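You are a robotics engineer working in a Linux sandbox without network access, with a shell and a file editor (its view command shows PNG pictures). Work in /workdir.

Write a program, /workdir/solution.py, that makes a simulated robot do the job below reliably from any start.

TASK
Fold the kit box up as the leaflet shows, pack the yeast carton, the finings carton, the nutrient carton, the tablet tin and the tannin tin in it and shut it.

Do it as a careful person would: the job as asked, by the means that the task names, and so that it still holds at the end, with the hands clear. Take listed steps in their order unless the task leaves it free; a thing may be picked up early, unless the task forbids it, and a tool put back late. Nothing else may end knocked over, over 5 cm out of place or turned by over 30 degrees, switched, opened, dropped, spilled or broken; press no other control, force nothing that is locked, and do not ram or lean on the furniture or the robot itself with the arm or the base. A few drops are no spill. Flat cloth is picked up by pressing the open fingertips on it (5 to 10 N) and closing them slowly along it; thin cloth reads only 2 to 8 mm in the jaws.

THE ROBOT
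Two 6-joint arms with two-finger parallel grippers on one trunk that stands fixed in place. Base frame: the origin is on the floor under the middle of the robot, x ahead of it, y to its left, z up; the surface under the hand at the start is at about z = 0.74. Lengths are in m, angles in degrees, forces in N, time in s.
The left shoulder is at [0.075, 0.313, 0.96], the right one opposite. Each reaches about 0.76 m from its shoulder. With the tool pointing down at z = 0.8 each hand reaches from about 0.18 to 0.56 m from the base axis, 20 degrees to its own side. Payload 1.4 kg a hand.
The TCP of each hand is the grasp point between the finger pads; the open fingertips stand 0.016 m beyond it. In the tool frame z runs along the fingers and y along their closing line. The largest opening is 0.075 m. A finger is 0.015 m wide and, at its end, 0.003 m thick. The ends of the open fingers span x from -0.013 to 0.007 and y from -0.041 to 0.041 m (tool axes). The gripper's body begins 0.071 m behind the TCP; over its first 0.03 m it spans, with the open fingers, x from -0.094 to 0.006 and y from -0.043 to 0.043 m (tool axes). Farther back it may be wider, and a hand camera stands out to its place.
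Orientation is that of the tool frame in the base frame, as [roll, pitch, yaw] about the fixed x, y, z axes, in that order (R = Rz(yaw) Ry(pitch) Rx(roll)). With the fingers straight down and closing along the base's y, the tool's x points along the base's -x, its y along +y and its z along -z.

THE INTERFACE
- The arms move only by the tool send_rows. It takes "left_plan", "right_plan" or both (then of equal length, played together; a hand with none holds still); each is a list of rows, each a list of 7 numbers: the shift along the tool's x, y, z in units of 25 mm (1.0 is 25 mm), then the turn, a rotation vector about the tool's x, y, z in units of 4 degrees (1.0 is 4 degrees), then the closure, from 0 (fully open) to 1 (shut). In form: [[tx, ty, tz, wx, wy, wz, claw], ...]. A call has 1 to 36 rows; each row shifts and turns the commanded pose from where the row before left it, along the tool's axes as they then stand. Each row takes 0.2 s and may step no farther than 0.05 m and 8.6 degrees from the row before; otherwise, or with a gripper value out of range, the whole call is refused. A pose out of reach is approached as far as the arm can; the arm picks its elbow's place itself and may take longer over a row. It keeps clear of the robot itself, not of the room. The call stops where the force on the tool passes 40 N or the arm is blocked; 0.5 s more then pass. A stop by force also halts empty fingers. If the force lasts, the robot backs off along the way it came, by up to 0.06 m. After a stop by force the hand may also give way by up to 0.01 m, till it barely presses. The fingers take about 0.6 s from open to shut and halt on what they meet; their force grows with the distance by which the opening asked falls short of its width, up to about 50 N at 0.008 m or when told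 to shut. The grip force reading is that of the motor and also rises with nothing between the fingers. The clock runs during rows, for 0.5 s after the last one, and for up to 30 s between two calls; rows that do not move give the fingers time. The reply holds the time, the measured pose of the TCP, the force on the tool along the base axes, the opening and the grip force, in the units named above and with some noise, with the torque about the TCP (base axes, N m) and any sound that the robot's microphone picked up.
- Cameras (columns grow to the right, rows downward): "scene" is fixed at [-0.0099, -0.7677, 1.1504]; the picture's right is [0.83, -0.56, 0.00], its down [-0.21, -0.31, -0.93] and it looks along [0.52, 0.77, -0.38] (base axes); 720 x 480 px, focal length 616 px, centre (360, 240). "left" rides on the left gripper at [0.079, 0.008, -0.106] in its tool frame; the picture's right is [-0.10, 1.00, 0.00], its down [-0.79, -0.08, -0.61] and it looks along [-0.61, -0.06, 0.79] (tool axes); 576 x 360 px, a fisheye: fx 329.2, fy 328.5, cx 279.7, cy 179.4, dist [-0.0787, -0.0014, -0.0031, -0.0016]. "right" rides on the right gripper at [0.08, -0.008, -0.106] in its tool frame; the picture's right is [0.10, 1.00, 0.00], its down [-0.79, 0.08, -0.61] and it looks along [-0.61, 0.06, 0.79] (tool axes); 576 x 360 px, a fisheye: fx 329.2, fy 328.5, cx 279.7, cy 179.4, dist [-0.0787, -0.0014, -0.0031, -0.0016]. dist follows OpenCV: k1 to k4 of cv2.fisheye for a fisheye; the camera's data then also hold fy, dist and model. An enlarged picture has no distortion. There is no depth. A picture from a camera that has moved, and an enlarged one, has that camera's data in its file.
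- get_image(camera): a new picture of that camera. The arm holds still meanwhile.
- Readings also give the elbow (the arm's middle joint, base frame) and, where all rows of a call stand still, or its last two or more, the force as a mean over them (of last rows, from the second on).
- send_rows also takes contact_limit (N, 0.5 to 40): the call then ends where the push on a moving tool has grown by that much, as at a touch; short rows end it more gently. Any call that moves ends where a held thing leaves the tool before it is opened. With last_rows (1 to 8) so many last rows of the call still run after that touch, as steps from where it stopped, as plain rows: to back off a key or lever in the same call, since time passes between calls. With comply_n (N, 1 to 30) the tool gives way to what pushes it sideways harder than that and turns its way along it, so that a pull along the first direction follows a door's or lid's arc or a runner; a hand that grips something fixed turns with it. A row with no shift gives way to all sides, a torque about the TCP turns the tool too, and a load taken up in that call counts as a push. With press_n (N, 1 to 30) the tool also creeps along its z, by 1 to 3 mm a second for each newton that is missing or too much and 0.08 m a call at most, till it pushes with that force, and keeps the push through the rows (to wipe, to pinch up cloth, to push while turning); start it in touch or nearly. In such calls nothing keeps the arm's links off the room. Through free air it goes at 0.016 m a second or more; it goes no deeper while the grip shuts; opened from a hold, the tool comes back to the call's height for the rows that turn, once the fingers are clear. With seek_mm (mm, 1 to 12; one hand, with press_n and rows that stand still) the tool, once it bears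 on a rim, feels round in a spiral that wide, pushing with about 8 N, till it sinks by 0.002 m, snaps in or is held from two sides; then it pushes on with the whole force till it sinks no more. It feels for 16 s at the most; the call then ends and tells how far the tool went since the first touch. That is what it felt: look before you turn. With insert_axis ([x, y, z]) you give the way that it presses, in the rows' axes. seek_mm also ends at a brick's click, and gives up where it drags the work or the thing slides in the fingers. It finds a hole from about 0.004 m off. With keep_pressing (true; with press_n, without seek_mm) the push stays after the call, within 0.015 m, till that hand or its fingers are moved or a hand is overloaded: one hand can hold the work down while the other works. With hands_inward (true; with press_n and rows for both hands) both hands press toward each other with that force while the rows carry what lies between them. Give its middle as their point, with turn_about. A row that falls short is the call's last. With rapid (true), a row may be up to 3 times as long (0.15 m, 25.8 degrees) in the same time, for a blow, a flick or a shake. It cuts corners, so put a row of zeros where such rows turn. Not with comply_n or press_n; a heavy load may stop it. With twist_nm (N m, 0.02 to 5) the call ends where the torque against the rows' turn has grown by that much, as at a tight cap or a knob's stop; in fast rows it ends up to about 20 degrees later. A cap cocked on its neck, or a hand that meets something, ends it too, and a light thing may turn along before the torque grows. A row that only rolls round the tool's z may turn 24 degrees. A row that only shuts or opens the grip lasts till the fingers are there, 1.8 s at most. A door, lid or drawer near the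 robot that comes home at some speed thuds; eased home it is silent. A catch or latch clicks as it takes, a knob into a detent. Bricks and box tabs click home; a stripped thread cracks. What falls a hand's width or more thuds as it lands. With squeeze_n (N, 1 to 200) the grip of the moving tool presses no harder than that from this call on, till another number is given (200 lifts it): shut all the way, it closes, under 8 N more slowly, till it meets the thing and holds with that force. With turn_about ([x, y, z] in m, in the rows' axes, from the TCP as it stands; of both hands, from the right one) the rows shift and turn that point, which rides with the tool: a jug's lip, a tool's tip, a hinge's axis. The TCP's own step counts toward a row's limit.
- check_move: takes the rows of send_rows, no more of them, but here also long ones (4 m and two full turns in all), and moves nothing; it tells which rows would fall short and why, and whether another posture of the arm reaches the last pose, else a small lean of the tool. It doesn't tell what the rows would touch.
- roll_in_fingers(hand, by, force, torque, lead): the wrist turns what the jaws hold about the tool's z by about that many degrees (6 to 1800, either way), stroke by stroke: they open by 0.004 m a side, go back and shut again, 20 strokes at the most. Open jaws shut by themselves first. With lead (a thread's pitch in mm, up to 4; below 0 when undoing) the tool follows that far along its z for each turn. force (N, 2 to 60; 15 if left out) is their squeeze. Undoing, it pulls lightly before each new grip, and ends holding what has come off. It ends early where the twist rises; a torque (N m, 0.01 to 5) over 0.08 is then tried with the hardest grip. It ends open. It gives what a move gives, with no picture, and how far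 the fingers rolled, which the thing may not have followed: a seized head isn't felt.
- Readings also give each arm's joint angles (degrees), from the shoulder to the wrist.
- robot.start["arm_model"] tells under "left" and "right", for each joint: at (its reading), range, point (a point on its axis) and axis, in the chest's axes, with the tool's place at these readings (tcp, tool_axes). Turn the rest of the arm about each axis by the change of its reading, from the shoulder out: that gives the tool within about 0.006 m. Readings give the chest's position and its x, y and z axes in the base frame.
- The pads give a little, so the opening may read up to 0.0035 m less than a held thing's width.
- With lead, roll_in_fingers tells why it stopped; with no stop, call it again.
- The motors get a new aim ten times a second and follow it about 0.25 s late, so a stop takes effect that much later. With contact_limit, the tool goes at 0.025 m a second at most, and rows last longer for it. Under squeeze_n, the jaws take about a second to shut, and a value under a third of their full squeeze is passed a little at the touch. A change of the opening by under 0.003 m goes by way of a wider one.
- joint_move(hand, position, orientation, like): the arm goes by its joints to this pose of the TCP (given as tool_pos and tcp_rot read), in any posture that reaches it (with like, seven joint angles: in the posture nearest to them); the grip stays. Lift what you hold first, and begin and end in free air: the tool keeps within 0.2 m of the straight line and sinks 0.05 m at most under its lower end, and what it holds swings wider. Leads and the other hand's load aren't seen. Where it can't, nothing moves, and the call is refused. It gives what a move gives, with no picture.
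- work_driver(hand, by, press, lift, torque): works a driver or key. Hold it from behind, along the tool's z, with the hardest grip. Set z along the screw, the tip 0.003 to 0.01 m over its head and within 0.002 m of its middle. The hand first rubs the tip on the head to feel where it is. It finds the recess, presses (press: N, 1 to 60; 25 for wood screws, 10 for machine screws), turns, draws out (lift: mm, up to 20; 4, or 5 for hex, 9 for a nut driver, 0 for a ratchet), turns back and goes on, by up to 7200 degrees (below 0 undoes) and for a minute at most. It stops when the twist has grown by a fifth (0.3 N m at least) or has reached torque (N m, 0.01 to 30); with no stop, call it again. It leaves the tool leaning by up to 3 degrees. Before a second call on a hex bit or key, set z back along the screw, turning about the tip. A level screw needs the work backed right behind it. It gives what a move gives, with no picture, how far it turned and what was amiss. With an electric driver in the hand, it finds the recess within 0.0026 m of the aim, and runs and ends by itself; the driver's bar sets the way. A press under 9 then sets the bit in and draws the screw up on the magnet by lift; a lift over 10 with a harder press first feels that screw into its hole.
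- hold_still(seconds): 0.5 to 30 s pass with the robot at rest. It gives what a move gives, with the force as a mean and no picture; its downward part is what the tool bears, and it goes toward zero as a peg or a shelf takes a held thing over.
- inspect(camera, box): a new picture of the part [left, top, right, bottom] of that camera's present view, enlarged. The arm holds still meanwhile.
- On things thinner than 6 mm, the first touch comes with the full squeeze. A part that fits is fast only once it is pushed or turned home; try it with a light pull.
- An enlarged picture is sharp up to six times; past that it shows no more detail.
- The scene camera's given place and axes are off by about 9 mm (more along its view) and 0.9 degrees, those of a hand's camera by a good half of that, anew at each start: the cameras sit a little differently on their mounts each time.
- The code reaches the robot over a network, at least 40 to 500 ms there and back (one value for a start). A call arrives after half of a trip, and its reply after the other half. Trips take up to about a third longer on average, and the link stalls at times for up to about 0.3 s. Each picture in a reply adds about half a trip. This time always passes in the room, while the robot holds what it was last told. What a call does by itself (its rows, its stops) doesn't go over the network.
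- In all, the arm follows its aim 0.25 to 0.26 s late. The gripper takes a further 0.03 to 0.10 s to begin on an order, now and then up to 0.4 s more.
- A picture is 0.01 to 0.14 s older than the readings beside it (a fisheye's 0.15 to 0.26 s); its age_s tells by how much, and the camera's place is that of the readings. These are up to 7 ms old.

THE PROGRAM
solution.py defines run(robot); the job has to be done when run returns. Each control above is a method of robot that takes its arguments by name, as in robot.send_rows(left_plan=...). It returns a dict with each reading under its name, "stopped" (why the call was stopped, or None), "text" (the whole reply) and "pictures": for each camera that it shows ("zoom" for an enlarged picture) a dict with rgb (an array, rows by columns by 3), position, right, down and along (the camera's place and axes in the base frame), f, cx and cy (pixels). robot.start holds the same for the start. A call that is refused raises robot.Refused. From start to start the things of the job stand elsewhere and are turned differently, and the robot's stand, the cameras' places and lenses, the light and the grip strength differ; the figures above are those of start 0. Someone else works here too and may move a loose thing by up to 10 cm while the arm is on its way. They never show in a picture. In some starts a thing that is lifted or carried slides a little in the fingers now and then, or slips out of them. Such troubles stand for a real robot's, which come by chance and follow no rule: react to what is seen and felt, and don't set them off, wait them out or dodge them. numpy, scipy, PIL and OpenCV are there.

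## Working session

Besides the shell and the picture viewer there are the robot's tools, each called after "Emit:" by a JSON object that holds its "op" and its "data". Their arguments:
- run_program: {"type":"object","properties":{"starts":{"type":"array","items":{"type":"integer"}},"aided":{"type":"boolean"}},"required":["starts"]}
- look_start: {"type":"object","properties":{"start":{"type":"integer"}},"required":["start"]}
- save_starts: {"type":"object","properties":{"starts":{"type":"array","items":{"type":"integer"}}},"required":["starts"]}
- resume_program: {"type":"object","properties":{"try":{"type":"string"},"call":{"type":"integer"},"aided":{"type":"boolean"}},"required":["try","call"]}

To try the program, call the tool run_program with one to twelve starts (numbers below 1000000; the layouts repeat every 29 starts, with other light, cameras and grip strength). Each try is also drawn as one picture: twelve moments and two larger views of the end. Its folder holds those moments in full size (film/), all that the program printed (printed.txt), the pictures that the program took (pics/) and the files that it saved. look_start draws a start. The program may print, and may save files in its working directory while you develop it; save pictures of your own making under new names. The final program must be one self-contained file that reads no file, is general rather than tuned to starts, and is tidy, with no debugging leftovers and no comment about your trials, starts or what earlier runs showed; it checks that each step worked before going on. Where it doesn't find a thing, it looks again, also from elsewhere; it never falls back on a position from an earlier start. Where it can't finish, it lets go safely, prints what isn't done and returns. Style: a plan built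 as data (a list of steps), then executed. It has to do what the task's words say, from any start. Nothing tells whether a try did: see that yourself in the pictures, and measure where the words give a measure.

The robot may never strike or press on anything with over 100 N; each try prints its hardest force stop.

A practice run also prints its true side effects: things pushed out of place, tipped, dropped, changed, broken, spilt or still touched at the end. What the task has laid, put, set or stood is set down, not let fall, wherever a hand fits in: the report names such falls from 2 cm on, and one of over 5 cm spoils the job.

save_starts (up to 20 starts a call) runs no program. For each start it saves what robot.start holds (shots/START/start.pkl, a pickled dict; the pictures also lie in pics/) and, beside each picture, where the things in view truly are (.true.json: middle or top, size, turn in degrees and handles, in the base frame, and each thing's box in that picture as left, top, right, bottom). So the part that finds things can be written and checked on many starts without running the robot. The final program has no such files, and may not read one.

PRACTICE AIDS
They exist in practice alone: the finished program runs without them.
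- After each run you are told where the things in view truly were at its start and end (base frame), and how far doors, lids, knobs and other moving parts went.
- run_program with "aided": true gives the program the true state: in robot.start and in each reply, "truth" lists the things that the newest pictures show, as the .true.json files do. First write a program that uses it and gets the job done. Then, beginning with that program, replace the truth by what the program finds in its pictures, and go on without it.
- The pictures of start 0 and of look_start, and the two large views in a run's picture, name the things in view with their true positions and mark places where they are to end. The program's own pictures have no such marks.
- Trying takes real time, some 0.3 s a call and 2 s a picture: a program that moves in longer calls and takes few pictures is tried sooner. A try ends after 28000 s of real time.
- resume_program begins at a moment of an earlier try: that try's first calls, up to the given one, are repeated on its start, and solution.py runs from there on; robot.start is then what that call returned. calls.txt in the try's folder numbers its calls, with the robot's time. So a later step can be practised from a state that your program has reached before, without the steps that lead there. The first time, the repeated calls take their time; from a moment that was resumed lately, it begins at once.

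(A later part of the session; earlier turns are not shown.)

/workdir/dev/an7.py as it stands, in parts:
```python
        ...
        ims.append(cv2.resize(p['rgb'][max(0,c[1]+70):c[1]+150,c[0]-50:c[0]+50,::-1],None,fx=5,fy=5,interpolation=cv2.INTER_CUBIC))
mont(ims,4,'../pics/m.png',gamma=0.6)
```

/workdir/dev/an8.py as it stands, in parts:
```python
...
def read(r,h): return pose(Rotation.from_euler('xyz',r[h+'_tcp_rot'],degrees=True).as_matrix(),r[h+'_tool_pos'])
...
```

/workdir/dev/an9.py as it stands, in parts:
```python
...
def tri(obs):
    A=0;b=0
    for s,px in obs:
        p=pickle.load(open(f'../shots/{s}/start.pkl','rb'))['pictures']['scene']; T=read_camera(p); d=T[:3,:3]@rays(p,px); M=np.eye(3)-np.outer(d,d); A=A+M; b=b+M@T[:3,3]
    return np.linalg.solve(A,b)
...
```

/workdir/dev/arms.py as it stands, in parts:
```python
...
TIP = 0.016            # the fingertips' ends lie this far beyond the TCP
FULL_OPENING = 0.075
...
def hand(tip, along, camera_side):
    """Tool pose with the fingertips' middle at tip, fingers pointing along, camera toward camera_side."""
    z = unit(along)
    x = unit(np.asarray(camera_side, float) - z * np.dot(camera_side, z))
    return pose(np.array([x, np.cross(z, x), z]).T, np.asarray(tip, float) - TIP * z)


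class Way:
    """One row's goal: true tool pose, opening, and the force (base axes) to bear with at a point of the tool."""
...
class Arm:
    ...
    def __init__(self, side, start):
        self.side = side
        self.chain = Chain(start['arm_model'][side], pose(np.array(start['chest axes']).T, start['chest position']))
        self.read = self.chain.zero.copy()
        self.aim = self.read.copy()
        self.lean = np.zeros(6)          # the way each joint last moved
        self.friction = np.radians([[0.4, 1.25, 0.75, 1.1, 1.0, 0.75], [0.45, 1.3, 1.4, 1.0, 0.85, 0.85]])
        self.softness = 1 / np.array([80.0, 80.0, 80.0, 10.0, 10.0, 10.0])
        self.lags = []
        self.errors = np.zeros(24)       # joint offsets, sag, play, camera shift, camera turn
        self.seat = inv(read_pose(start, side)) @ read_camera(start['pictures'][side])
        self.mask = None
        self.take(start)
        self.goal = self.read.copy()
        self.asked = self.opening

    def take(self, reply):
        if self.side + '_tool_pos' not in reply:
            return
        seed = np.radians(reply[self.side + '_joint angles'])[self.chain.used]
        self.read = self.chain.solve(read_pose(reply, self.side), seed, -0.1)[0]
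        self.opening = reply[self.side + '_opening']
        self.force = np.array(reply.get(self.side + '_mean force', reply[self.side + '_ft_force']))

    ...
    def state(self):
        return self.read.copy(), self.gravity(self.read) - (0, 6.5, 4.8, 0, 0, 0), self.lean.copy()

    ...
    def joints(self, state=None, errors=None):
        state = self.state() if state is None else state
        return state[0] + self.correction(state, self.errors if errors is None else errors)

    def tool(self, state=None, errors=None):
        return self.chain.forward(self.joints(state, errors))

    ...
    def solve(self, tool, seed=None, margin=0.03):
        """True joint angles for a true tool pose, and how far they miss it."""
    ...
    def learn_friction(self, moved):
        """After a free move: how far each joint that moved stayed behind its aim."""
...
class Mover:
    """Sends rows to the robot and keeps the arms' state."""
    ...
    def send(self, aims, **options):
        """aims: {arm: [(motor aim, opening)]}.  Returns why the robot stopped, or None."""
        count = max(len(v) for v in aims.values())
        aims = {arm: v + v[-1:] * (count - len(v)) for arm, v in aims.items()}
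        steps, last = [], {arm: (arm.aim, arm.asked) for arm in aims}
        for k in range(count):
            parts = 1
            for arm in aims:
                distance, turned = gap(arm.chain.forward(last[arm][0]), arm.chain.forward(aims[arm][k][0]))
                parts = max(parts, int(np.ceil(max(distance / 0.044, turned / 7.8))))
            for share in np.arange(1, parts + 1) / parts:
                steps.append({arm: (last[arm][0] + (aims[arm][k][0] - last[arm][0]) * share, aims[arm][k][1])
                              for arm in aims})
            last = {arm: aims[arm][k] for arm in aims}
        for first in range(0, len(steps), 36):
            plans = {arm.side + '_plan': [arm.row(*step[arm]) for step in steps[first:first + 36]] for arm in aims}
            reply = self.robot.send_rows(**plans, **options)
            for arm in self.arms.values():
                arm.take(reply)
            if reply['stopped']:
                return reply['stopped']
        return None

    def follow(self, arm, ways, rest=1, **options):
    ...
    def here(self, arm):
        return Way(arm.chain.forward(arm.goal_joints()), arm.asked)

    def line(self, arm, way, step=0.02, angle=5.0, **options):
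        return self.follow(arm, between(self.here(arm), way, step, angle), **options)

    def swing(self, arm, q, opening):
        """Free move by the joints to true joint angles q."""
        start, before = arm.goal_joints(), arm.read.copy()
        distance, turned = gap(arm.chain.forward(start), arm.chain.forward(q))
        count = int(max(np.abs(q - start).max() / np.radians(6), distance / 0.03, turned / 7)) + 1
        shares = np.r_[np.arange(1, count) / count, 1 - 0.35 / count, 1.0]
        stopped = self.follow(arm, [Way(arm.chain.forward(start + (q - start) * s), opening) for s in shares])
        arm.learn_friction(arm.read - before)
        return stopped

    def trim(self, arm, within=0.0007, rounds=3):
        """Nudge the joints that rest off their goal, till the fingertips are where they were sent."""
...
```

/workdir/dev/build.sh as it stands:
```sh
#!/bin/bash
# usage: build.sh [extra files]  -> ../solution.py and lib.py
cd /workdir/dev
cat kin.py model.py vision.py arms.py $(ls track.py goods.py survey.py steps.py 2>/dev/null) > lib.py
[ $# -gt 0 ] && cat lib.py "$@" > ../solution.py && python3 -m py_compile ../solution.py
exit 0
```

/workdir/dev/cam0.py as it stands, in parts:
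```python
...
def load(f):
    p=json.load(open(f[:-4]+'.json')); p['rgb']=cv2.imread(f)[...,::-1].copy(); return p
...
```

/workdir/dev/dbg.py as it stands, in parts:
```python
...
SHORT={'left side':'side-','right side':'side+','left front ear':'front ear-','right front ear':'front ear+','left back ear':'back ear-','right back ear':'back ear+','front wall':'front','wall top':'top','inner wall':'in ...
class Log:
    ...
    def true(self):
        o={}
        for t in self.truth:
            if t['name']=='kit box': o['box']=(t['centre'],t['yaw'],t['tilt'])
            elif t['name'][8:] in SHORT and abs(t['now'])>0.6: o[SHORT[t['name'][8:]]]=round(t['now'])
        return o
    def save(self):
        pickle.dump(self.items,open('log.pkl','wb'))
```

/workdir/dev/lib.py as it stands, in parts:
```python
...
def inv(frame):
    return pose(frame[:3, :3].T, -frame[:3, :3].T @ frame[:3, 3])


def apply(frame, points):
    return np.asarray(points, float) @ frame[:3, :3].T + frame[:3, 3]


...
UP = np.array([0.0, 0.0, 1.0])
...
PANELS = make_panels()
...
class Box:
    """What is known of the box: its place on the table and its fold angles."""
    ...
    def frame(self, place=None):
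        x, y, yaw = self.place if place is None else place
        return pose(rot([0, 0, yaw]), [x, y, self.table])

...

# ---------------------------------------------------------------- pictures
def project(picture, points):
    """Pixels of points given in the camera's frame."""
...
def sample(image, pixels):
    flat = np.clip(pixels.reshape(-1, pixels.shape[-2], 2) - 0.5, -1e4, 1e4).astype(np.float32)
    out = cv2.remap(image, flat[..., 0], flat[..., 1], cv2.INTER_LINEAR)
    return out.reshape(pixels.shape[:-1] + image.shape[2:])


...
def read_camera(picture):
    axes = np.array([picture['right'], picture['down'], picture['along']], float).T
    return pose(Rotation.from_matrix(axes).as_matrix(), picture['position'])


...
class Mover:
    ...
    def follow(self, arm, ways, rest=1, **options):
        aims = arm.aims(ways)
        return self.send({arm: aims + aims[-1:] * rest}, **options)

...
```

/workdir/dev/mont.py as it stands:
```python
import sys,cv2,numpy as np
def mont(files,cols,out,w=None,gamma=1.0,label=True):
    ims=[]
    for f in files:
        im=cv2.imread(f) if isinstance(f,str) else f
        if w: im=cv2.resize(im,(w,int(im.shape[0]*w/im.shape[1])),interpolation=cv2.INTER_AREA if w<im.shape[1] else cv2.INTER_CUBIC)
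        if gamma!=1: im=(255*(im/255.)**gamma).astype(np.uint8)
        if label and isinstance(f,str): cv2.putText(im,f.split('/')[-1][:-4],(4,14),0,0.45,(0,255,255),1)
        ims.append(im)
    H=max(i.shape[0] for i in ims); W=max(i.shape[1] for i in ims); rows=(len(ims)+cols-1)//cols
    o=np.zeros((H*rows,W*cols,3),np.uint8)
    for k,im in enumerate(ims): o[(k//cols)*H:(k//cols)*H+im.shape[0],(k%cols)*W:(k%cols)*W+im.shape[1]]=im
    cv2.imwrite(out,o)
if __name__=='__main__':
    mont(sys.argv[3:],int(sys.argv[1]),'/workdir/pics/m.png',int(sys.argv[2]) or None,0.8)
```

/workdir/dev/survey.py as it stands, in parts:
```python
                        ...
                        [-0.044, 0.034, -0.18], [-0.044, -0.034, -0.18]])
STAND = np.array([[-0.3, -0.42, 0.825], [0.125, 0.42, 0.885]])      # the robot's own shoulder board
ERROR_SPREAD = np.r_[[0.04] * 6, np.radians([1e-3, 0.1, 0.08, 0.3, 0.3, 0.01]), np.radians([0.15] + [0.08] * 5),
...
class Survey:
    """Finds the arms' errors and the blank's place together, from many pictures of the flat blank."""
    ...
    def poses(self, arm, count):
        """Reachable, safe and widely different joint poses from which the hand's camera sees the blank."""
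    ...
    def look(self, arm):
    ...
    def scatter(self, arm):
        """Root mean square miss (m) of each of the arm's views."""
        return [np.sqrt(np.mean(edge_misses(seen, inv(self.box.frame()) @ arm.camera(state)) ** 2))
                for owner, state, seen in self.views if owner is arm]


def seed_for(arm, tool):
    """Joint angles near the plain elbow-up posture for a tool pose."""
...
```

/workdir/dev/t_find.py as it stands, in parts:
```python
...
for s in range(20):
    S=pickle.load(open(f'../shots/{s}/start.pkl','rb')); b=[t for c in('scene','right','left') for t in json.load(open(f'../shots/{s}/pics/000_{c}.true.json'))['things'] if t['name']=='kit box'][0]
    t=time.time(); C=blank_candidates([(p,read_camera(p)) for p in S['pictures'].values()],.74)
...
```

```bash
cd /workdir/dev; head -5 ../runs/006_start16/printed.txt; cat > an10.py <<'EOF'
from lib import *
import pickle,sys
np.set_printoptions(precision=1,suppress=True,linewidth=200)
L=pickle.load(open(sys.argv[1]+'/log.pkl','rb'))
for i,(n,kw,r,note) in enumerate(L[:45]):
    if n!='send_rows': continue
    a=note['arms']['right']; q=np.radians(r['right_joint angles'])[[0,1,3,4,5,6]]
    extra=[l for l in r['text'].split('\n') if not l.startswith(('clock','right_','left_','chest','right joints allow'))]
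    print(i,len(kw['right_plan']),r['clock'],np.degrees(q),np.degrees(a['aim']-q),extra)
EOF
python3 an10.py ../runs/006_start16
```

```text
err [ 0.  -2.   1.7  0.6  0.1 -5.  -0.   0.1  0.2  0.9  0.6 -0.  -0.1  0.1  0.  -0.1 -0.2 -0. ] [-2.3  8.  -1.3] [ 0.5 -0.2 -0.2] scatter [1.9 0.8 1.2 1.4 0.9 1.7 1.2 0.7 1.2 1.5 1.8 0.9 1.6 1.8]
box [ 404.4 -174.5] 165.17838015675608 0.7394882910658026 [0.414, -0.171, 0.741] 165.0 fric [[ 8.   1.3  2.6 -1.4  1.2 -0.1]
 [-6.5  6.4  1.   3.5  0.9  1. ]]
31 hover tip [21.3 -4.1 28. ] qerr [ 7.2 -4.2 -1.5 -0.8  5.3 -1.5] F [-2.5  0.5  0.6] open 0.0002
32 15 tip [35.9  2.3  6.2] qerr [ 7.5 -1.3  2.  -9.   6.6 -1.5] F [ 4.5 -1.7 19.2] open 0.0002
1 8 2.6 [ 39.4   7.3 120.1  48.3 121.8  25.1] [-0.4 -1.6  1.1 -1.7  1.1 -0.7] []
4 8 5.9 [ 10.6   5.1 126.5  33.8  90.5   9.8] [-0.5 -1.4  0.6 -1.2 -1.1 -0.7] []
7 15 10.7 [-25.1  17.5 105.2  54.7  83.8  56.4] [-0.3  1.2 -0.9  1.1 -1.   0.6] []
9 13 14.6 [ 5.1 43.1 73.  50.8 56.4 29.6] [ 0.1  1.8 -1.4 -1.1 -0.9 -1. ] []
11 12 18.4 [  6.5  42.8  64.8  79.8 110.6   1. ] [ 0.5 -1.2 -0.9  1.4  1.2 -0.9] []
13 14 22.6 [ 24.1  51.7  62.8  76.8  72.7 -50.1] [ 0.1  1.4 -1.  -0.9 -0.9 -1. ] []
15 12 25.6 [ 51.8  44.8  73.4  65.6 102.2 -48.8] [ 9.4 -4.8  4.4 -5.4 11.8  1.5] ['right hand out of reach, approached as far as the arm can: row 8 (row 8: the arm would meet the other arm; short by 0.005 m and 2.0 degrees)']
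17 11 29.3 [ 24.9  17.  126.2  16.5  98.6 -60.9] [ 7.9 -6.5  2.7 -6.9  5.3 -4.6] []
19 10 32.8 [ -0.8  -7.9 141.4  23.4  66.7 -43.5] [ 7.9 -7.6  2.6 -2.9  1.7 -1.2] []
21 10 36.4 [-11.3  30.9 107.4  46.7  89.4 -71.1] [ 7.8 -6.1 -1.2 -1.5  2.5 -1.5] []
23 12 40.4 [-38.8   1.7 133.5  49.9  67.3 -44. ] [ 6.9 -7.1  1.6 -2.8 -4.3 -0.8] []
25 22 46.4 [-18.5 -18.  149.8  27.5  93.1  71.5] [ 7.8 -7.4  3.1 -7.9  0.7 -0.2] []
27 10 50.0 [  8.1  25.8 113.7  52.7  98.2  97.4] [ 8.3 -5.  -0.8 -1.7  5.9  0.9] []
29 10 53.6 [ 28.9  -5.6 139.   16.1  93.4 112.2] [10.  -5.4  3.4 -7.1  6.2 -3.2] []
31 18 58.9 [17.  44.9 91.  48.6 83.5 23.4] [ 7.2 -4.2 -1.4 -0.9  5.3 -1.5] []
32 6 60.9 [17.4 46.9 94.1 45.7 83.6 23.5] [ 7.4 -1.2  2.1 -9.   6.5 -1.6] []
33 4 62.5 [17.1 46.2 92.8 41.2 83.8 23.5] [ 7.8 -7.6 -0.2 -9.1  7.  -2.2] []
34 2 63.7 [17.5 44.7 94.3 37.5 88.7 23.4] [ 8.1 -7.8  1.6 -5.4  8.  -2.6] []
35 2 64.9 [17.6 44.5 92.9 41.5 90.5 22.4] [ 8.3 -7.9 -0.3 -1.7  7.2 -2.1] []
36 5 66.7 [18.4 45.6 94.6 40.6 88.8 22.5] [ 7.6  0.7  1.8 -4.8  2.4 -0.6] []
37 4 68.2 [18.4 45.6 94.6 40.6 88.8 22.5] [ 7.6  1.1  1.9 -5.3  2.4 -0.6] []
38 4 69.8 [18.4 45.6 94.6 40.6 88.8 22.5] [ 7.6  1.3  2.  -5.6  2.4 -0.6] []
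39 4 71.5 [18.4 45.6 94.6 40.5 88.8 22.5] [ 7.6  1.6  2.  -5.8  2.4 -0.6] []
40 4 73.1 [18.4 45.6 94.7 40.5 88.8 22.6] [ 7.6  1.8  2.  -6.2  2.4 -0.7] []
41 4 74.8 [18.4 45.7 94.8 40.5 88.8 22.6] [ 7.6  2.   2.  -6.5  2.4 -0.7] []
42 4 76.3 [18.4 45.7 94.8 40.5 88.7 22.6] [ 7.6  2.4  2.1 -7.   2.5 -0.7] []
43 4 78.1 [18.4 45.7 94.9 40.4 88.7 22.6] [ 7.6  2.9  2.1 -7.5  2.5 -0.7] []
44 4 79.7 [18.4 46.2 94.8 40.4 88.7 22.6] [ 7.6  3.   2.3 -8.1  2.5 -0.7] []
```

```bash
cd /workdir/dev; cat > an11.py <<'EOF'
from lib import *
import pickle,json
from mont import mont
ims=[]; res=0.0028
x,y=np.meshgrid(np.arange(0.9,0.0,-res),np.arange(.55,-.8,-res),indexing='ij'); P=np.dstack([x,y,x*0+.742])
px=lambda p:(int((.55-p[1])/res),int((.9-p[0])/res))
for s in range(20):
    S=pickle.load(open(f'../shots/{s}/start.pkl','rb')); b=[t for c in('scene','right','left') for t in json.load(open(f'../shots/{s}/pics/000_{c}.true.json'))['things'] if t['name']=='kit box'][0]
    p=S['pictures']['scene']; im=sample(p['rgb'],project(p,apply(inv(read_camera(p)),P)))[...,::-1].copy()
    im=np.clip(im*(150/np.median(im[im>20])),0,255).astype(np.uint8)
    B=Box(*b['centre'][:2],np.radians(b['yaw']),.74).frame()
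    for n,v in PANELS.items(): cv2.polylines(im,[np.int32([px(apply(B,[*q,0])) for q in v[3]])],True,(255,0,0),1)
    cv2.rectangle(im,px((.155,.45)),px((0,-.45)),(0,0,255),1)
    for yy in(.3,-.3): cv2.circle(im,px((.06,yy)),5,(0,0,255),-1)
    cv2.putText(im,str(s),(4,20),0,.7,(0,255,255),2); ims.append(im)
mont(ims,4,'../pics/m.png')
EOF
python3 an11.py
```

```text
(no output)
```

View /workdir/pics/m.png

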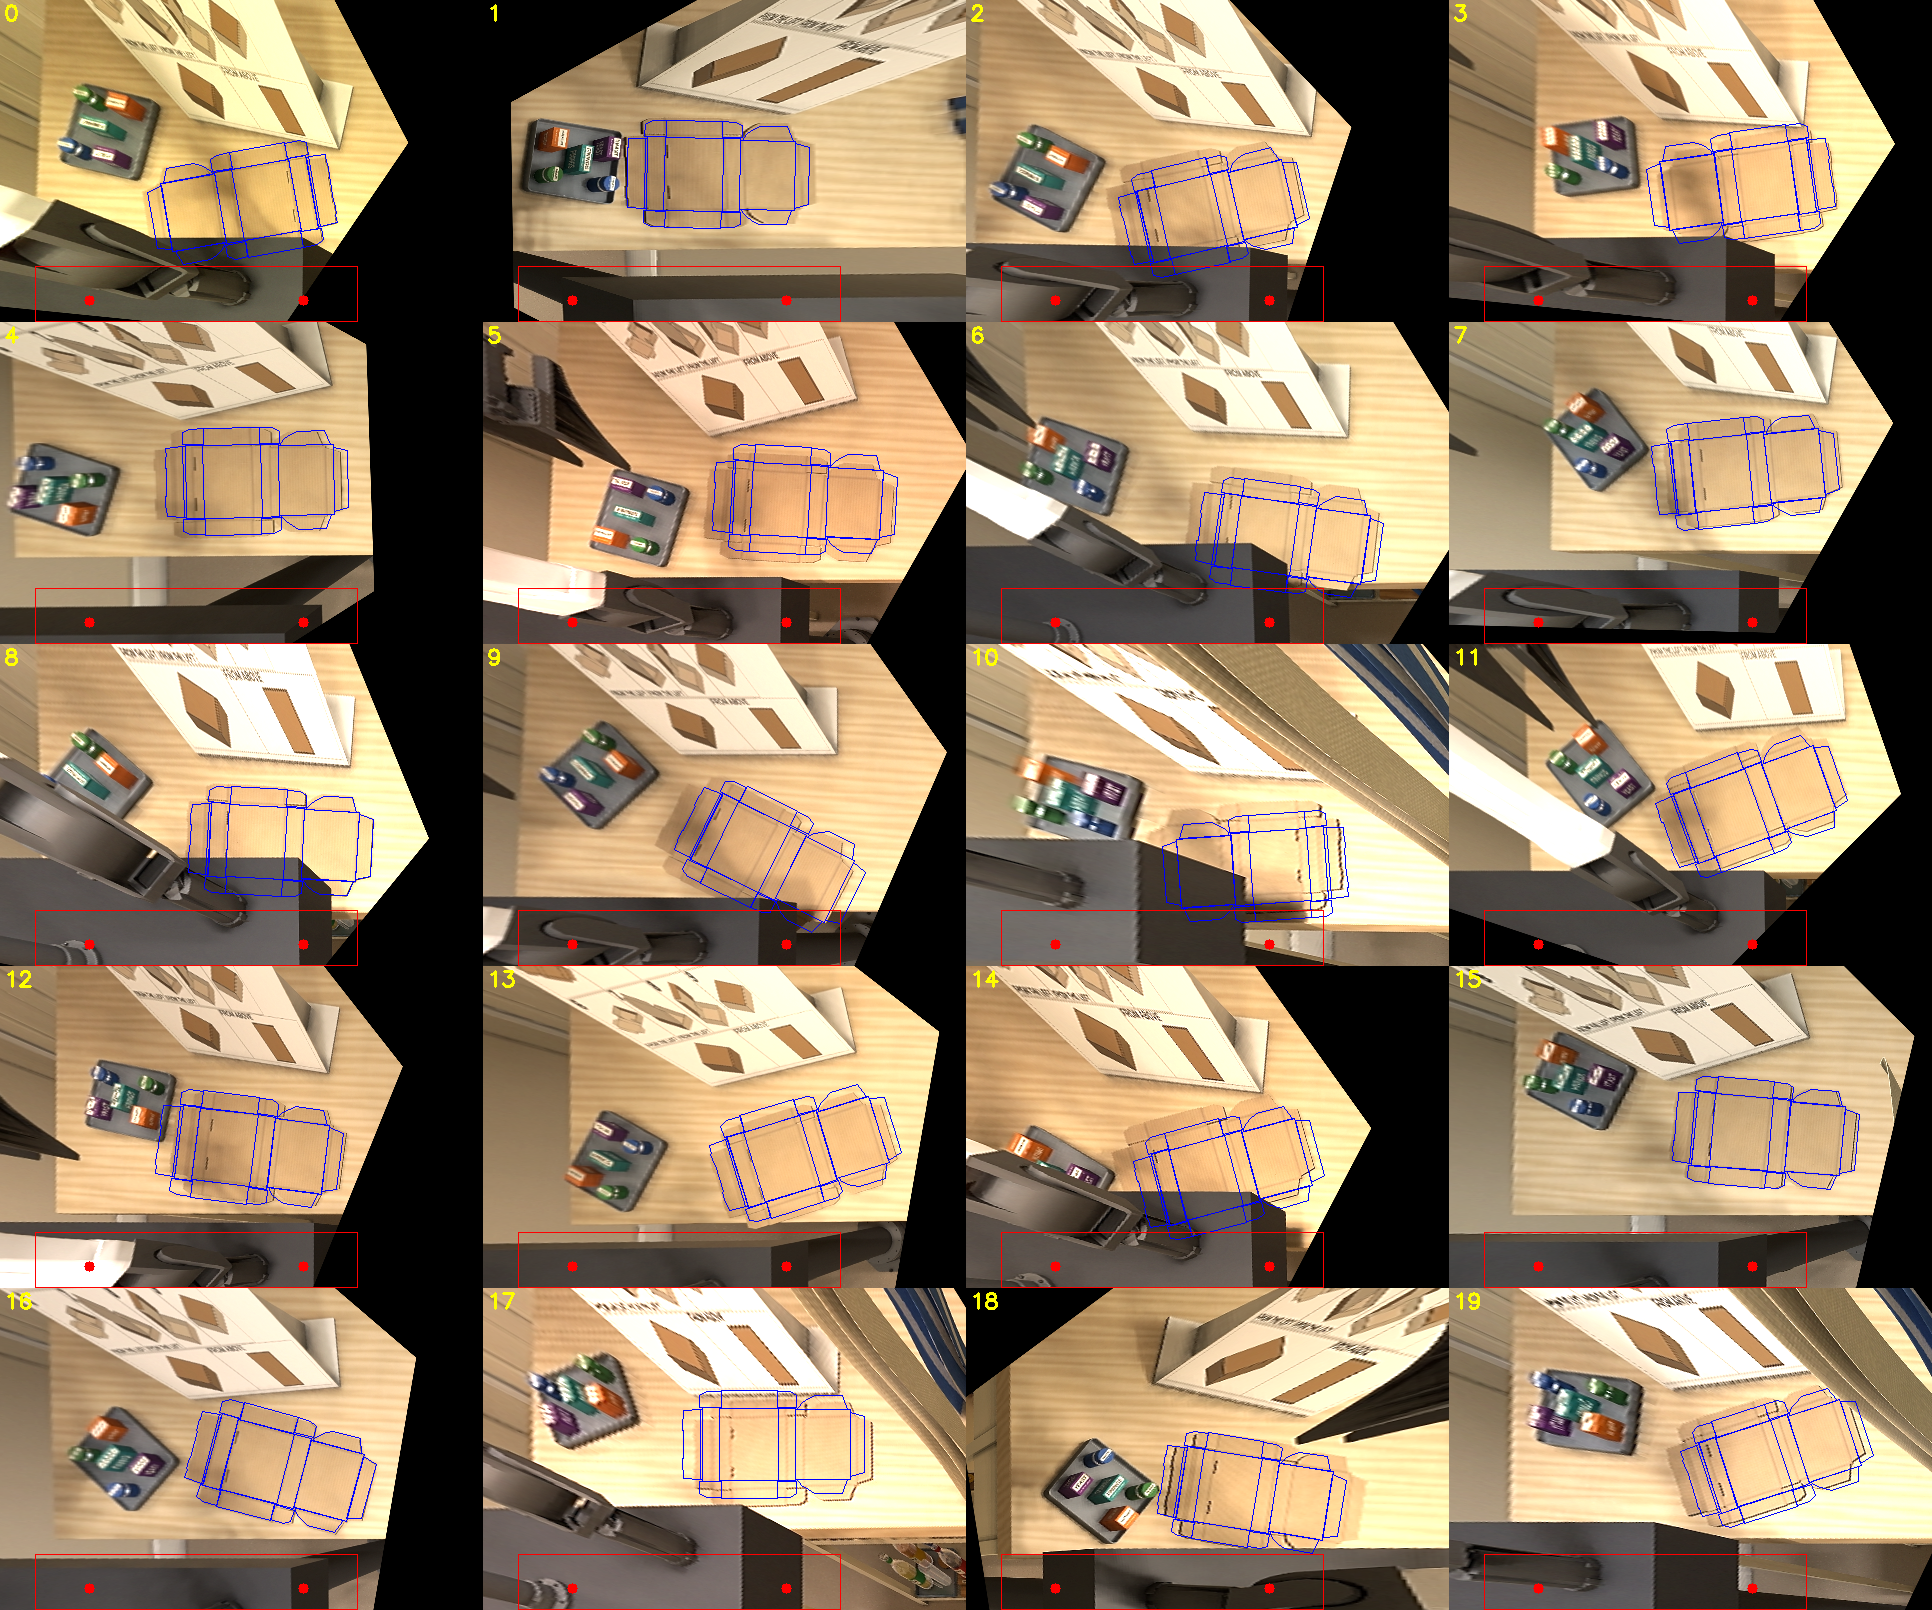

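```bash
cd /workdir/dev; python3 - <<'EOF'
import re
s=open('arms.py').read()
s=s.replace("""            if reply['stopped']:
                return reply['stopped']
        return None
""","""            trouble = reply['stopped'] or ('out of reach' if 'out of reach' in reply['text'] else None)
            if trouble:
                for arm in aims:
                    self.reseat(arm, reply)
                return trouble
        return None

    def reseat(self, arm, reply):
        \"\"\"After a move was cut short, make the arm's present pose its aim again.\"\"\"
        side = arm.side
        arm.aim, arm.goal, arm.lean, arm.bearing = arm.read.copy(), arm.read.copy(), np.zeros(6), np.zeros(6)
        try:
            arm.take(self.robot.joint_move(hand=side, position=reply[side + '_tool_pos'],
                                           orientation=reply[side + '_tcp_rot'], like=reply[side + '_joint angles']))
        except self.robot.Refused as refusal:
            print('refused', refusal)
""")
s=s.replace("        self.lags = []\n","        self.lags = []\n        self.bearing = np.zeros(6)       # how far the aim lies beyond the goal, to bear on something\n")
s=s.replace("        arm.learn_friction(arm.read - before)\n","        if not stopped:\n            arm.learn_friction(arm.read - before)\n")
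open('arms.py','w').write(s)
s=open('survey.py').read()
s=s.replace("STAND = np.array([[-0.3, -0.42, 0.825], [0.125, 0.42, 0.885]])","STAND = np.array([[-0.3, -0.455, 0.825], [0.155, 0.455, 0.882]])")
open('survey.py','w').write(s)
EOF
cat >> dbg.py <<'EOF'
    def checkpoint(self,name,**extra):
        d=dict(arms={s:{k:v for k,v in a.__dict__.items() if k!='chain'} for s,a in self.mover.arms.items()},box=dict(self.box.__dict__),n=self.n,extra=extra,start={k:v for k,v in self.items[0][2].items()})
        pickle.dump(d,open(f'ck_{name}.pkl','wb')); print('CHECKPOINT',name,'call',self.n)
    def restore(self):
        d=pickle.loads(zlib.decompress(base64.b64decode(STATE))); self.items[0]=('start',{},d['start'],{})
        self.start=d['start']; mv=Mover(self); self.mover=mv; self.n=d['n']
        for s,a in mv.arms.items(): a.__dict__.update(d['arms'][s])
        self.box=Box(0,0,0,0); self.box.__dict__.update(d['box']); self.extra=d['extra']
        return mv,self.box
    def zoom(self,centre,half=0.09):
        p=self.items[0][2]['pictures']['scene']; c=apply(inv(read_camera(p)),centre); u,v=project(p,c); h=p['f']*half/c[2]
        return self.inspect(camera='scene',box=[int(max(0,u-1.5*h)),int(max(0,v-h)),int(min(720,u+1.5*h)),int(min(480,v+h))])
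    def usetruth(self):
        for t in self.truth:
            if t['name'][8:] in SHORT: self.box.angles[SHORT[t['name'][8:]]]=t['now']
    def rep(self,tag,side='right'):
        a=self.mover.arms[side]; t=apply(inv(self.box.frame())@a.tool(),[0,0,TIP]); g=apply(inv(self.box.frame())@self.mover.here(a).tool,[0,0,TIP])
        print(self.n,tag,'tip',t*1000,'miss',(t-g)*1000,'F',a.force@self.box.frame()[:3,:3],'o',round(a.opening*1000,1),self.last.get(side+'_finger_force'),self.true(),self.last.get('sound',self.last.get('heard','')))
EOF
cat > ck.sh <<'EOF'
#!/bin/bash
# ck.sh runs/xxx name : embed that checkpoint as state.py
python3 -c "
import zlib,base64,pickle
b=open('/workdir/$1/ck_$2.pkl','rb').read(); print('resume at call',pickle.loads(b)['n'])
open('/workdir/dev/state.py','w').write('STATE=%r\n'%base64.b64encode(zlib.compress(b)))"
EOF
chmod +x ck.sh
cat > exp4.py <<'EOF'
def run(robot):
    robot=Log(robot); mv=Mover(robot); robot.mover=mv
    b=[t for t in robot.truth if t['name']=='kit box'][0]
    box=Box(*b['centre'][:2],np.radians(b['yaw']),0.74); robot.box=box
    sv=Survey(mv,box); arm=mv.arms['right']; left=mv.arms['left']
    q=left.joints(); q[0]=np.radians(-40); mv.swing(left,q,FULL_OPENING)
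    for q in sv.poses(arm,14):
        mv.swing(arm,q,FULL_OPENING); sv.look(arm)
    print('err',np.degrees(arm.errors[:18]),arm.errors[18:21]*1000,np.degrees(arm.errors[21:]),'scatter',np.array(sv.scatter(arm))*1000)
    print('box',box.place[:2]*1000,np.degrees(box.place[2]),box.table,b['centre'],b['yaw'], 'fric',np.degrees(arm.friction))
    B=box.frame()
    P=lambda x,y,z,F=0:Way(hand(apply(B,[x,y,z]),[0,0,-1],[-1,0,0]),0.0,[0,0,-F])
    mv.swing(arm,arm.solve(P(0,0,.06).tool,seed_for(arm,P(0,0,.06).tool))[0],0.0); robot.rep('hover')
    robot.get_image(camera='scene')
    robot.checkpoint('cal')
    mv.line(arm,P(0,0,.015),0.01); robot.rep('15'); mv.trim(arm); robot.rep('trim')
    for z in (.010,.006,.004,.002,0):
        mv.line(arm,P(0,0,z),rest=3); robot.rep(z)
    for F in (3,6,12):
        mv.line(arm,P(0,0,.003,F),rest=3); robot.rep(F); print(np.degrees(arm.aim-arm.read),robot.last['right_torque'])
    robot.zoom(apply(B,[0,0,.02]),.04)
    mv.line(arm,P(0,0,.02),.005); robot.rep('up'); mv.trim(arm); robot.rep('trim')
    for p in ((.02,0,.02),(.02,.02,.02),(.015,.02,.02),(.015,.017,.02),(0,0,.04)):
        mv.line(arm,P(*p),.005); robot.rep(p); mv.trim(arm); robot.rep('trim')
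    mv.reseat(arm,robot.last); print(robot.items[-1][2]['text'][:300]); robot.rep('reseat')
    mv.line(arm,P(0,0,.06),.005); robot.rep('after'); print(np.degrees(arm.aim-arm.read))
    robot.save()
EOF
./build.sh dbg.py exp4.py
```

```text
(no output)
```

Emit:
{"op": "run_program", "data": {"starts": [5], "aided": true}}

```text
start 5: the program ran to its end; ended at 118 s after 68 calls; force stops 0; side effects: none; picture: runs/007_start5/film.png
truly, at the start (base frame, m): kit box middle [0.402, -0.283, 0.741], turned 177.0 degrees; yeast carton middle [0.449, 0.094, 0.754], turned -105.0 degrees; kit box inside top [0.402, -0.285, 0.743], turned 177.0 degrees; finings carton middle [0.369, 0.073, 0.755], turned -105.0 degrees; nutrient carton middle [0.311, 0.132, 0.755], turned -105.0 degrees; tablet tin middle [0.425, 0.004, 0.755], turned -105.0 degrees; tannin tin middle [0.286, 0.042, 0.755], turned -105.0 degrees; kit box right front ear middle [0.283, -0.168, 0.741], turned to -0.0 degrees (shut 90.0, open 0.0); kit box front wall middle [0.408, -0.177, 0.741], turned to -0.0 degrees (shut 90.0, open 0.0); kit box wall top middle [0.41, -0.149, 0.741], turned to -0.0 degrees (shut 90.0, open 0.0); kit box right side middle [0.276, -0.275, 0.741], turned to 0.0 degrees (shut 90.0, open 0.0); kit box inner wall middle [0.412, -0.122, 0.741], turned to -0.0 degrees (shut 90.0, open 0.0); kit box right back ear middle [0.27, -0.381, 0.741], turned to 0.0 degrees (shut 90.0, open 0.0); kit box back wall middle [0.396, -0.389, 0.741], turned to -0.0 degrees (shut 90.0, open 0.0); kit box left front ear middle [0.534, -0.183, 0.741], turned to -0.0 degrees (shut 90.0, open 0.0); kit box left side middle [0.528, -0.29, 0.741], turned to 0.0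 degrees (shut 90.0, open 0.0)
truly, at the end (base frame, m): kit box middle [0.402, -0.283, 0.741], turned 177.0 degrees; yeast carton middle [0.449, 0.094, 0.754], turned -105.0 degrees; kit box inside top [0.402, -0.285, 0.743], turned 177.0 degrees; finings carton middle [0.369, 0.073, 0.755], turned -105.0 degrees; nutrient carton middle [0.311, 0.132, 0.755], turned -105.0 degrees; tablet tin middle [0.425, 0.004, 0.755], turned -105.0 degrees; tannin tin middle [0.286, 0.042, 0.755], turned -105.0 degrees; kit box front wall middle [0.408, -0.177, 0.742], turned to 0.0 degrees (shut 90.0, open 0.0); kit box back wall middle [0.396, -0.389, 0.741], turned to 0.0 degrees (shut 90.0, open 0.0); kit box right side middle [0.276, -0.276, 0.742], turned to 0.0 degrees (shut 90.0, open 0.0); kit box left side middle [0.528, -0.291, 0.742], turned to 0.0 degrees (shut 90.0, open 0.0); kit box wall top middle [0.41, -0.149, 0.742], turned to -0.0 degrees (shut 90.0, open 0.0); kit box inner wall middle [0.411, -0.122, 0.742], turned to -0.0 degrees (shut 90.0, open 0.0); kit box right back ear middle [0.27, -0.381, 0.742], turned to 0.0 degrees (shut 90.0, open 0.0); kit box right front ear middle [0.282, -0.168, 0.742], turned to 0.0 degrees (shut 90.0, open 0.0); kit box left back ear middle [0.521, -0.396, 0.742], turned to 0.0 degrees (shut 90.0, open 0.0)
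truly, parts that move: kit box right front ear turns from 90 (shut) to 0 (open) degrees: -0 at the start, -0 to -0 on the way, 0 at the end; kit box front wall turns from 90 (shut) to 0 (open) degrees: -0 at the start, -0 to -0 on the way, 0 at the end; kit box wall top turns from 90 (shut) to 0 (open) degrees: -0 at the start, -0 to -0 on the way, -0 at the end; kit box right side turns from 90 (shut) to 0 (open) degrees: 0 at the start, 0 to 0 on the way, 0 at the end; kit box inner wall turns from 90 (shut) to 0 (open) degrees: -0 at the start, -0 to -0 on the way, -0 at the end; kit box right back ear turns from 90 (shut) to 0 (open) degrees: 0 at the start, 0 to 0 on the way, 0 at the end; kit box back wall turns from 90 (shut) to 0 (open) degrees: -0 at the start, -0 to -0 on the way, 0 at the end; kit box left front ear turns from 90 (shut) to 0 (open) degrees: -0 at the start, -0 to -0 on the way, 0 at the end
 tip [-0.7  1.   2.8] miss [-0.5  1.1 -0.2] F [-2.4 -0.4  1.3] o 0.0 40.7 {'box': ([0.402, -0.283, 0.741], 177.0, 0)} 
[-0.3 -0.1  0.8  0.   0.9 -0.8] [0.04, 0.04, -0.02]
43 12 tip [-0.6  1.   2.6] miss [-0.4  1.1 -0.4] F [-1.7 -1.   6.1] o 0.0 41.5 {'box': ([0.402, -0.283, 0.741], 177.0, 0)} 
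[-0.3  1.3  1.5 -1.4  1.  -0.8] [0.05, 0.04, -0.02]
45 up tip [ 0.9  1.4 17.5] miss [ 1.1  1.4 -2.5] F [-0.5  0.1 -1.5] o 0.0 41.2 {'box': ([0.402, -0.283, 0.741], 177.0, 0)} 
48 trim tip [-1.6  1.9 21.6] miss [-1.2 -1.6  1.1] F [2.2 0.1 1.2] o 0.0 40.7 {'box': ([0.402, -0.283, 0.741], 177.0, 0)} 
49 (0.02, 0, 0.02) tip [20.8 -0.8 17.7] miss [ 1.  -0.8 -2.2] F [-2.2 -0.2 -1.1] o 0.0 40.4 {'box': ([0.402, -0.283, 0.741], 177.0, 0)} 
50 trim tip [19.9 -2.7 20.1] miss [-0.3  0.1  0.1] F [-2.1 -0.4 -0.8] o 0.0 40.9 {'box': ([0.402, -0.283, 0.741], 177.0, 0)} 
51 (0.02, 0.02, 0.02) tip [20.6 18.6 18.8] miss [ 0.8 -1.4 -1.2] F [-1.4 -0.8 -0.2] o 0.0 40.5 {'box': ([0.402, -0.283, 0.741], 177.0, 0)} 
54 trim tip [19.7 20.2 19.8] miss [-0.1  0.6 -0.2] F [-0.8  0.2 -0.9] o 0.0 40.4 {'box': ([0.402, -0.283, 0.741], 177.0, 0)} 
55 (0.015, 0.02, 0.02) tip [12.8 20.2 21.3] miss [-2.1  0.3  1.3] F [ 2.5  0.  -0.8] o 0.0 40.5 {'box': ([0.402, -0.283, 0.741], 177.0, 0)} 
58 trim tip [16.3 20.9 19.6] miss [1.3 0.5 0.1] F [ 0.3  0.1 -1.4] o 0.0 40.2 {'box': ([0.402, -0.283, 0.741], 177.0, 0)} 
59 (0.015, 0.017, 0.02) tip [14.  16.  21.2] miss [-0.8 -1.   1.2] F [ 0.4 -0.2 -1.8] o 0.0 40.8 {'box': ([0.402, -0.283, 0.741], 177.0, 0)} 
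62 trim tip [11.4 13.3 21. ] miss [-4.1 -0.8  0.9] F [-0.5 -0.5 -1.1] o 0.0 40.1 {'box': ([0.402, -0.283, 0.741], 177.0, 0)} 
63 (0, 0, 0.04) tip [-0.4 -0.7 41.2] miss [-0.3 -0.7  1.2] F [2.5 1.7 0.1] o 0.0 40.0 {'box': ([0.402, -0.283, 0.741], 177.0, 0)} 
66 trim tip [ 0.6 -2.6 39.5] miss [ 0.4  0.5 -0.7] F [-0.7  0.4  0.7] o 0.0 41.5 {'box': ([0.402, -0.283, 0.741], 177.0, 0)} 
clock: 115.5
left_tool_pos: [0.243, 0.4791, 0.9793]
left_tcp_rot: [-179.5, -1.3, -164.3]
left_ft_force: [0.6, -0.2, 0.0]
left_torque: [-0.02, -0.01, 0.01]
left_opening: 0.075
left_finger_force: 0.1
left_joint angles: [-40.3, 6.4, 0.0, 98.3, 76.7, 90.0, -24.5]
left_elbow: [0.0977, 0.3305, 1.2201]
rig
67 reseat tip [ 0.5 -1.2 39.3] miss [-0.   0.1  0.1] F [ 0.3 -0.4 -0.9] o 0.0 41.5 {'box': ([0.402, -0.283, 0.741], 177.0, 0)} 
68 after tip [ 2.3 -0.1 57.5] miss [ 2.5 -0.  -2.4] F [-0.1 -0.8  0. ] o 0.0 40.8 {'box': ([0.402, -0.283, 0.741], 177.0, 0)} 
[-0.4 -2.  -1.2  1.2  0.8 -0.9]
```

```bash
cd /workdir; head -16 runs/007_start5/printed.txt | sed "s/{'box.*//"; python3 dev/mont.py 1 0 $(ls runs/007_start5/pics/*zoom.png | tail -1)
```

```text
err [-0.  -0.9  1.  -4.  -0.5  4.1 -0.   0.1 -0.   0.4  0.4 -0.  -0.2 -0.  -0.  -0.  -0.1 -0.1] [  2.3  -0.7 -10.4] [-0.2  0.1  0. ] scatter [0.7 0.7 0.4 0.8 0.9 0.8 1.  0.6 0.5 0.5 0.5 0.6 0.5 0.8]
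box [ 413.1 -279. ] 176.6545059242386 0.7383213090217092 [0.402, -0.283, 0.741] 177.0 fric [[0.3 1.3 0.9 1.4 1.  1. ]
 [0.4 1.5 1.1 1.3 1.2 1.1]]
32 hover tip [-0.2 -0.9 60.3] miss [ 0.  -0.8  0.4] F [ 0.2 -0.5  0.9] o 0.0 40.5 
CHECKPOINT cal call 33
34 15 tip [-0.  -0.9 14.9] miss [ 0.2 -0.9 -0.1] F [ 0.2 -0.4  0.5] o 0.0 40.5 
35 trim tip [-0.4 -0.5 14.7] miss [-0.6  0.1  0.1] F [-1.5 -0.5 -0.4] o 0.0 41.0 
36 0.01 tip [0.3 1.  9.1] miss [ 0.5  1.  -0.8] F [ 0.1 -0.2  0.6] o 0.0 40.4 
37 0.006 tip [-0.8  0.9  6.4] miss [-0.6  1.   0.4] F [-0.2 -0.4  0.8] o 0.0 41.1 
38 0.004 tip [-1.1  0.8  4.1] miss [-0.9  0.8  0.1] F [-0.5 -0.   1.1] o 0.0 40.4 
39 0.002 tip [-1.   0.9  3.1] miss [-0.8  1.   1.1] F [-0.  -0.5  2.3] o 0.0 40.7 
40 0 tip [-1.1  0.9  3. ] miss [-0.9  0.9  3. ] F [-0.2 -1.1  5.7] o 0.0 40.6 
41 3 tip [-0.4  1.   3. ] miss [-0.2  1.  -0. ] F [-0.8 -1.4  1.8] o 0.0 40.4 
[-0.3 -0.8  0.6  0.7  0.9 -0.9] [0.05, -0.04, -0.03]
42 6 tip [-0.7  1.   2.8] miss [-0.5  1.1 -0.2] F [-2.4 -0.4  1.3] o 0.0 40.7 
[-0.3 -0.1  0.8  0.   0.9 -0.8] [0.04, 0.04, -0.02]
```

View /workdir/pics/m.png

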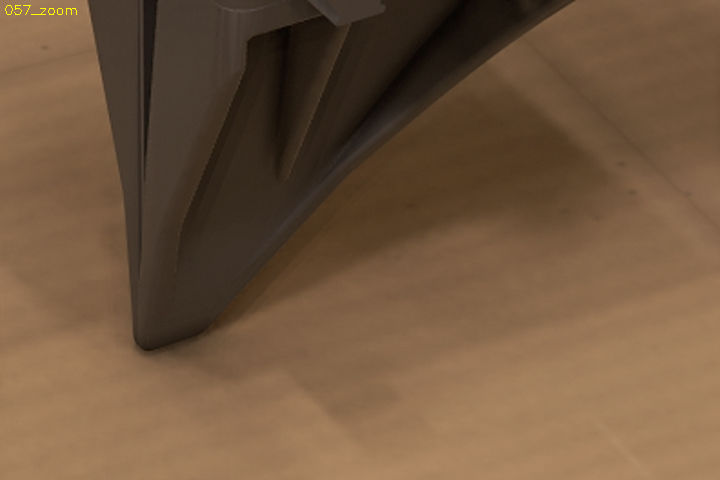

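```bash
cd /workdir/dev; ./ck.sh runs/007_start5 cal; cat > exp5.py <<'EOF'
def pinch(B,P,out,theta,opening,cam,F=0):
    """inner finger's outer corner at P"""
    t=np.radians(theta); out=np.array(out,float); y=np.cos(t)*out+np.sin(t)*UP; z=np.sin(t)*out-np.cos(t)*UP
    T=hand(np.array(P)+(opening/2+.003)*y,z,cam); s=np.sign(T[:3,1]@y)
    return Way(B@T,opening,[0,0,-F],[0,-s*(opening/2+.002),TIP])
def run(robot):
    robot=Log(robot); mv,box=robot.restore(); arm=mv.arms['right']; B=box.frame()
    out=[1,0,0]; cam=[0,1,0]; C=apply(B,[.12,0,.03])
    W=lambda u,z,th,o,F=0:pinch(B,[u,0,z],out,th,o,cam,F)
    w=W(.084,.05,-3,.068); q,e=arm.solve(w.tool,seed_for(arm,w.tool)); print(e,np.degrees(q))
    mv.swing(arm,q,w.opening); robot.rep('hover')
    mv.line(arm,W(.084,.006,-3,.068),.008); robot.rep('low')
    w=W(.084,.002,-3,.068,8); w.at=np.array([0,0,TIP]); mv.line(arm,w,.002,rest=2); robot.rep('press'); robot.zoom(C,.06)
    ws=[W(.084+k*.0016,.0025,-3,.068-k*.0028,8) for k in range(1,6)]
    for w in ws: w.at=np.array([0,0,TIP])
    mv.follow(arm,ws); robot.rep('close'); robot.zoom(C,.06)
    for a,b in ((0,15),(15,30),(30,45)):
        mv.follow(arm,[W(.092+th/45*.002,.0025,th,.054-th/45*.004,8) for th in np.linspace(a,b,6)]); robot.rep(b); robot.zoom(C,.06)
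    mv.line(arm,W(.094,.0025,45,.075,8),rest=3); robot.rep('open'); robot.zoom(C,.06)
    robot.hold_still(seconds=5); robot.rep('5s')
    robot.save()
EOF
./build.sh dbg.py state.py exp5.py
```

```text
resume at call 33
```

Emit:
{"op": "resume_program", "data": {"try": "007_start5", "call": 33, "aided": true}}

```text
start 5: the program ran to its end; ended at 95 s after 15 calls; force stops 0; side effects: kit box is still touched; picture: runs/008_start5/film.png
truly, at the start (base frame, m): kit box middle [0.402, -0.283, 0.741], turned 177.0 degrees; yeast carton middle [0.449, 0.094, 0.754], turned -105.0 degrees; kit box inside top [0.402, -0.285, 0.743], turned 177.0 degrees; finings carton middle [0.369, 0.073, 0.755], turned -105.0 degrees; nutrient carton middle [0.311, 0.132, 0.755], turned -105.0 degrees; tablet tin middle [0.425, 0.004, 0.755], turned -105.0 degrees; tannin tin middle [0.286, 0.042, 0.755], turned -105.0 degrees; kit box right front ear middle [0.283, -0.168, 0.741], turned to -0.0 degrees (shut 90.0, open 0.0); kit box front wall middle [0.408, -0.177, 0.741], turned to -0.0 degrees (shut 90.0, open 0.0); kit box wall top middle [0.41, -0.149, 0.741], turned to -0.0 degrees (shut 90.0, open 0.0); kit box right side middle [0.276, -0.275, 0.741], turned to 0.0 degrees (shut 90.0, open 0.0); kit box inner wall middle [0.412, -0.122, 0.741], turned to -0.0 degrees (shut 90.0, open 0.0); kit box right back ear middle [0.27, -0.381, 0.741], turned to 0.0 degrees (shut 90.0, open 0.0); kit box back wall middle [0.396, -0.389, 0.741], turned to -0.0 degrees (shut 90.0, open 0.0); kit box left front ear middle [0.534, -0.183, 0.741], turned to -0.0 degrees (shut 90.0, open 0.0); kit box left side middle [0.528, -0.29, 0.741], turned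 to 0.0 degrees (shut 90.0, open 0.0)
truly, at the end (base frame, m): kit box middle [0.399, -0.282, 0.741], turned 177.0 degrees; yeast carton middle [0.449, 0.094, 0.754], turned -105.0 degrees; kit box inside top [0.399, -0.284, 0.743], turned 177.0 degrees; finings carton middle [0.369, 0.073, 0.755], turned -105.0 degrees; nutrient carton middle [0.311, 0.132, 0.755], turned -105.0 degrees; tablet tin middle [0.425, 0.004, 0.755], turned -105.0 degrees; tannin tin middle [0.286, 0.042, 0.755], turned -105.0 degrees; kit box right side middle [0.273, -0.275, 0.742], turned to 0.1 degrees (shut 90.0, open 0.0); kit box right back ear middle [0.268, -0.381, 0.742], turned to 0.1 degrees (shut 90.0, open 0.0); kit box right front ear middle [0.279, -0.168, 0.742], turned to 0.0 degrees (shut 90.0, open 0.0); kit box back wall middle [0.394, -0.388, 0.742], turned to 0.0 degrees (shut 90.0, open 0.0); kit box front wall middle [0.405, -0.176, 0.742], turned to 0.0 degrees (shut 90.0, open 0.0); kit box wall top middle [0.407, -0.148, 0.742], turned to -0.0 degrees (shut 90.0, open 0.0); kit box inner wall middle [0.408, -0.121, 0.742], turned to -0.0 degrees (shut 90.0, open 0.0); kit box right lid wing middle [0.272, -0.486, 0.742], turned to 0.0 degrees (shut 90.0, open 0.0); kit box lid middle [0.388, -0.489, 0.742], turned to -0.0 degrees (shut 90.0, open 0.0)
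truly, parts that move: kit box right front ear turns from 90 (shut) to 0 (open) degrees: -0 at the start, -0 to -0 on the way, 0 at the end; kit box front wall turns from 90 (shut) to 0 (open) degrees: -0 at the start, -0 to -0 on the way, 0 at the end; kit box wall top turns from 90 (shut) to 0 (open) degrees: -0 at the start, -0 to -0 on the way, -0 at the end; kit box right side turns from 90 (shut) to 0 (open) degrees: 0 at the start, 0 to 0.1 on the way, 0.1 at the end; kit box inner wall turns from 90 (shut) to 0 (open) degrees: -0 at the start, -0 to -0 on the way, -0 at the end; kit box right back ear turns from 90 (shut) to 0 (open) degrees: 0 at the start, 0 to 0.1 on the way, 0.1 at the end; kit box back wall turns from 90 (shut) to 0 (open) degrees: -0 at the start, -0 to -0 on the way, 0 at the end; kit box left front ear turns from 90 (shut) to 0 (open) degrees: -0 at the start, -0 to -0 on the way, -0 at the end
5.8679976733820084e-08 [ 17.8   7.8 141.3  28.2  91.1 -68.9]
34 hover tip [120.    0.2  48.5] miss [-0.8  0.2  0.4] F [-1.9  0.4 -0.8] o 68.2 0.1 {'box': ([0.402, -0.283, 0.741], 177.0, 0)} 
35 low tip [126.3   2.7   2.5] miss [ 5.6  2.8 -1.5] F [ 0.9 -0.1  3.7] o 68.2 0.2 {'box': ([0.402, -0.283, 0.741], 177.0, 0)} 
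36 press tip [126.9   1.7   2.4] miss [6.2 1.8 2.3] F [ 2.2 -1.5 18.6] o 68.0 0.0 {'box': ([0.402, -0.283, 0.741], 177.0, 0)} 
38 close tip [125.2   2.    2. ] miss [3.5 2.1 1.1] F [-1.4 -0.8  6.2] o 54.8 4.4 {'box': ([0.4, -0.283, 0.741], 177.0, 0)} 
40 15 tip [124.1   0.5  11.3] miss [3.3 0.6 1.3] F [ 1.3 -0.3 10.4] o 53.1 0.0 {'box': ([0.4, -0.282, 0.741], 177.0, 0)} 
42 30 tip [119.8   0.2  17.7] miss [1.8 0.3 0.9] F [ 1.9 -0.6  8.8] o 51.3 0.1 {'box': ([0.4, -0.282, 0.741], 177.0, 0)} 
44 45 tip [114.6  -0.1  22.8] miss [ 0.9 -0.   0.7] F [1.5 0.6 7.8] o 50.2 0.1 {'box': ([0.399, -0.282, 0.741], 177.0, 0)} 
46 open tip [122.3   0.1  30.3] miss [-0.2  0.2 -0.7] F [-2.6  1.4  6.9] o 74.4 0.0 {'box': ([0.399, -0.282, 0.741], 177.0, 0)} 
48 5s tip [122.3   0.1  30.3] miss [-0.2  0.2 -0.7] F [-2.6  1.4  6.9] o 74.4 0.0 {'box': ([0.399, -0.282, 0.741], 177.0, 0)}
```

```bash
cd /workdir; python3 dev/mont.py 3 600 $(ls runs/008_start5/pics/*zoom.png | tail -6)
```

```text
(no output)
```

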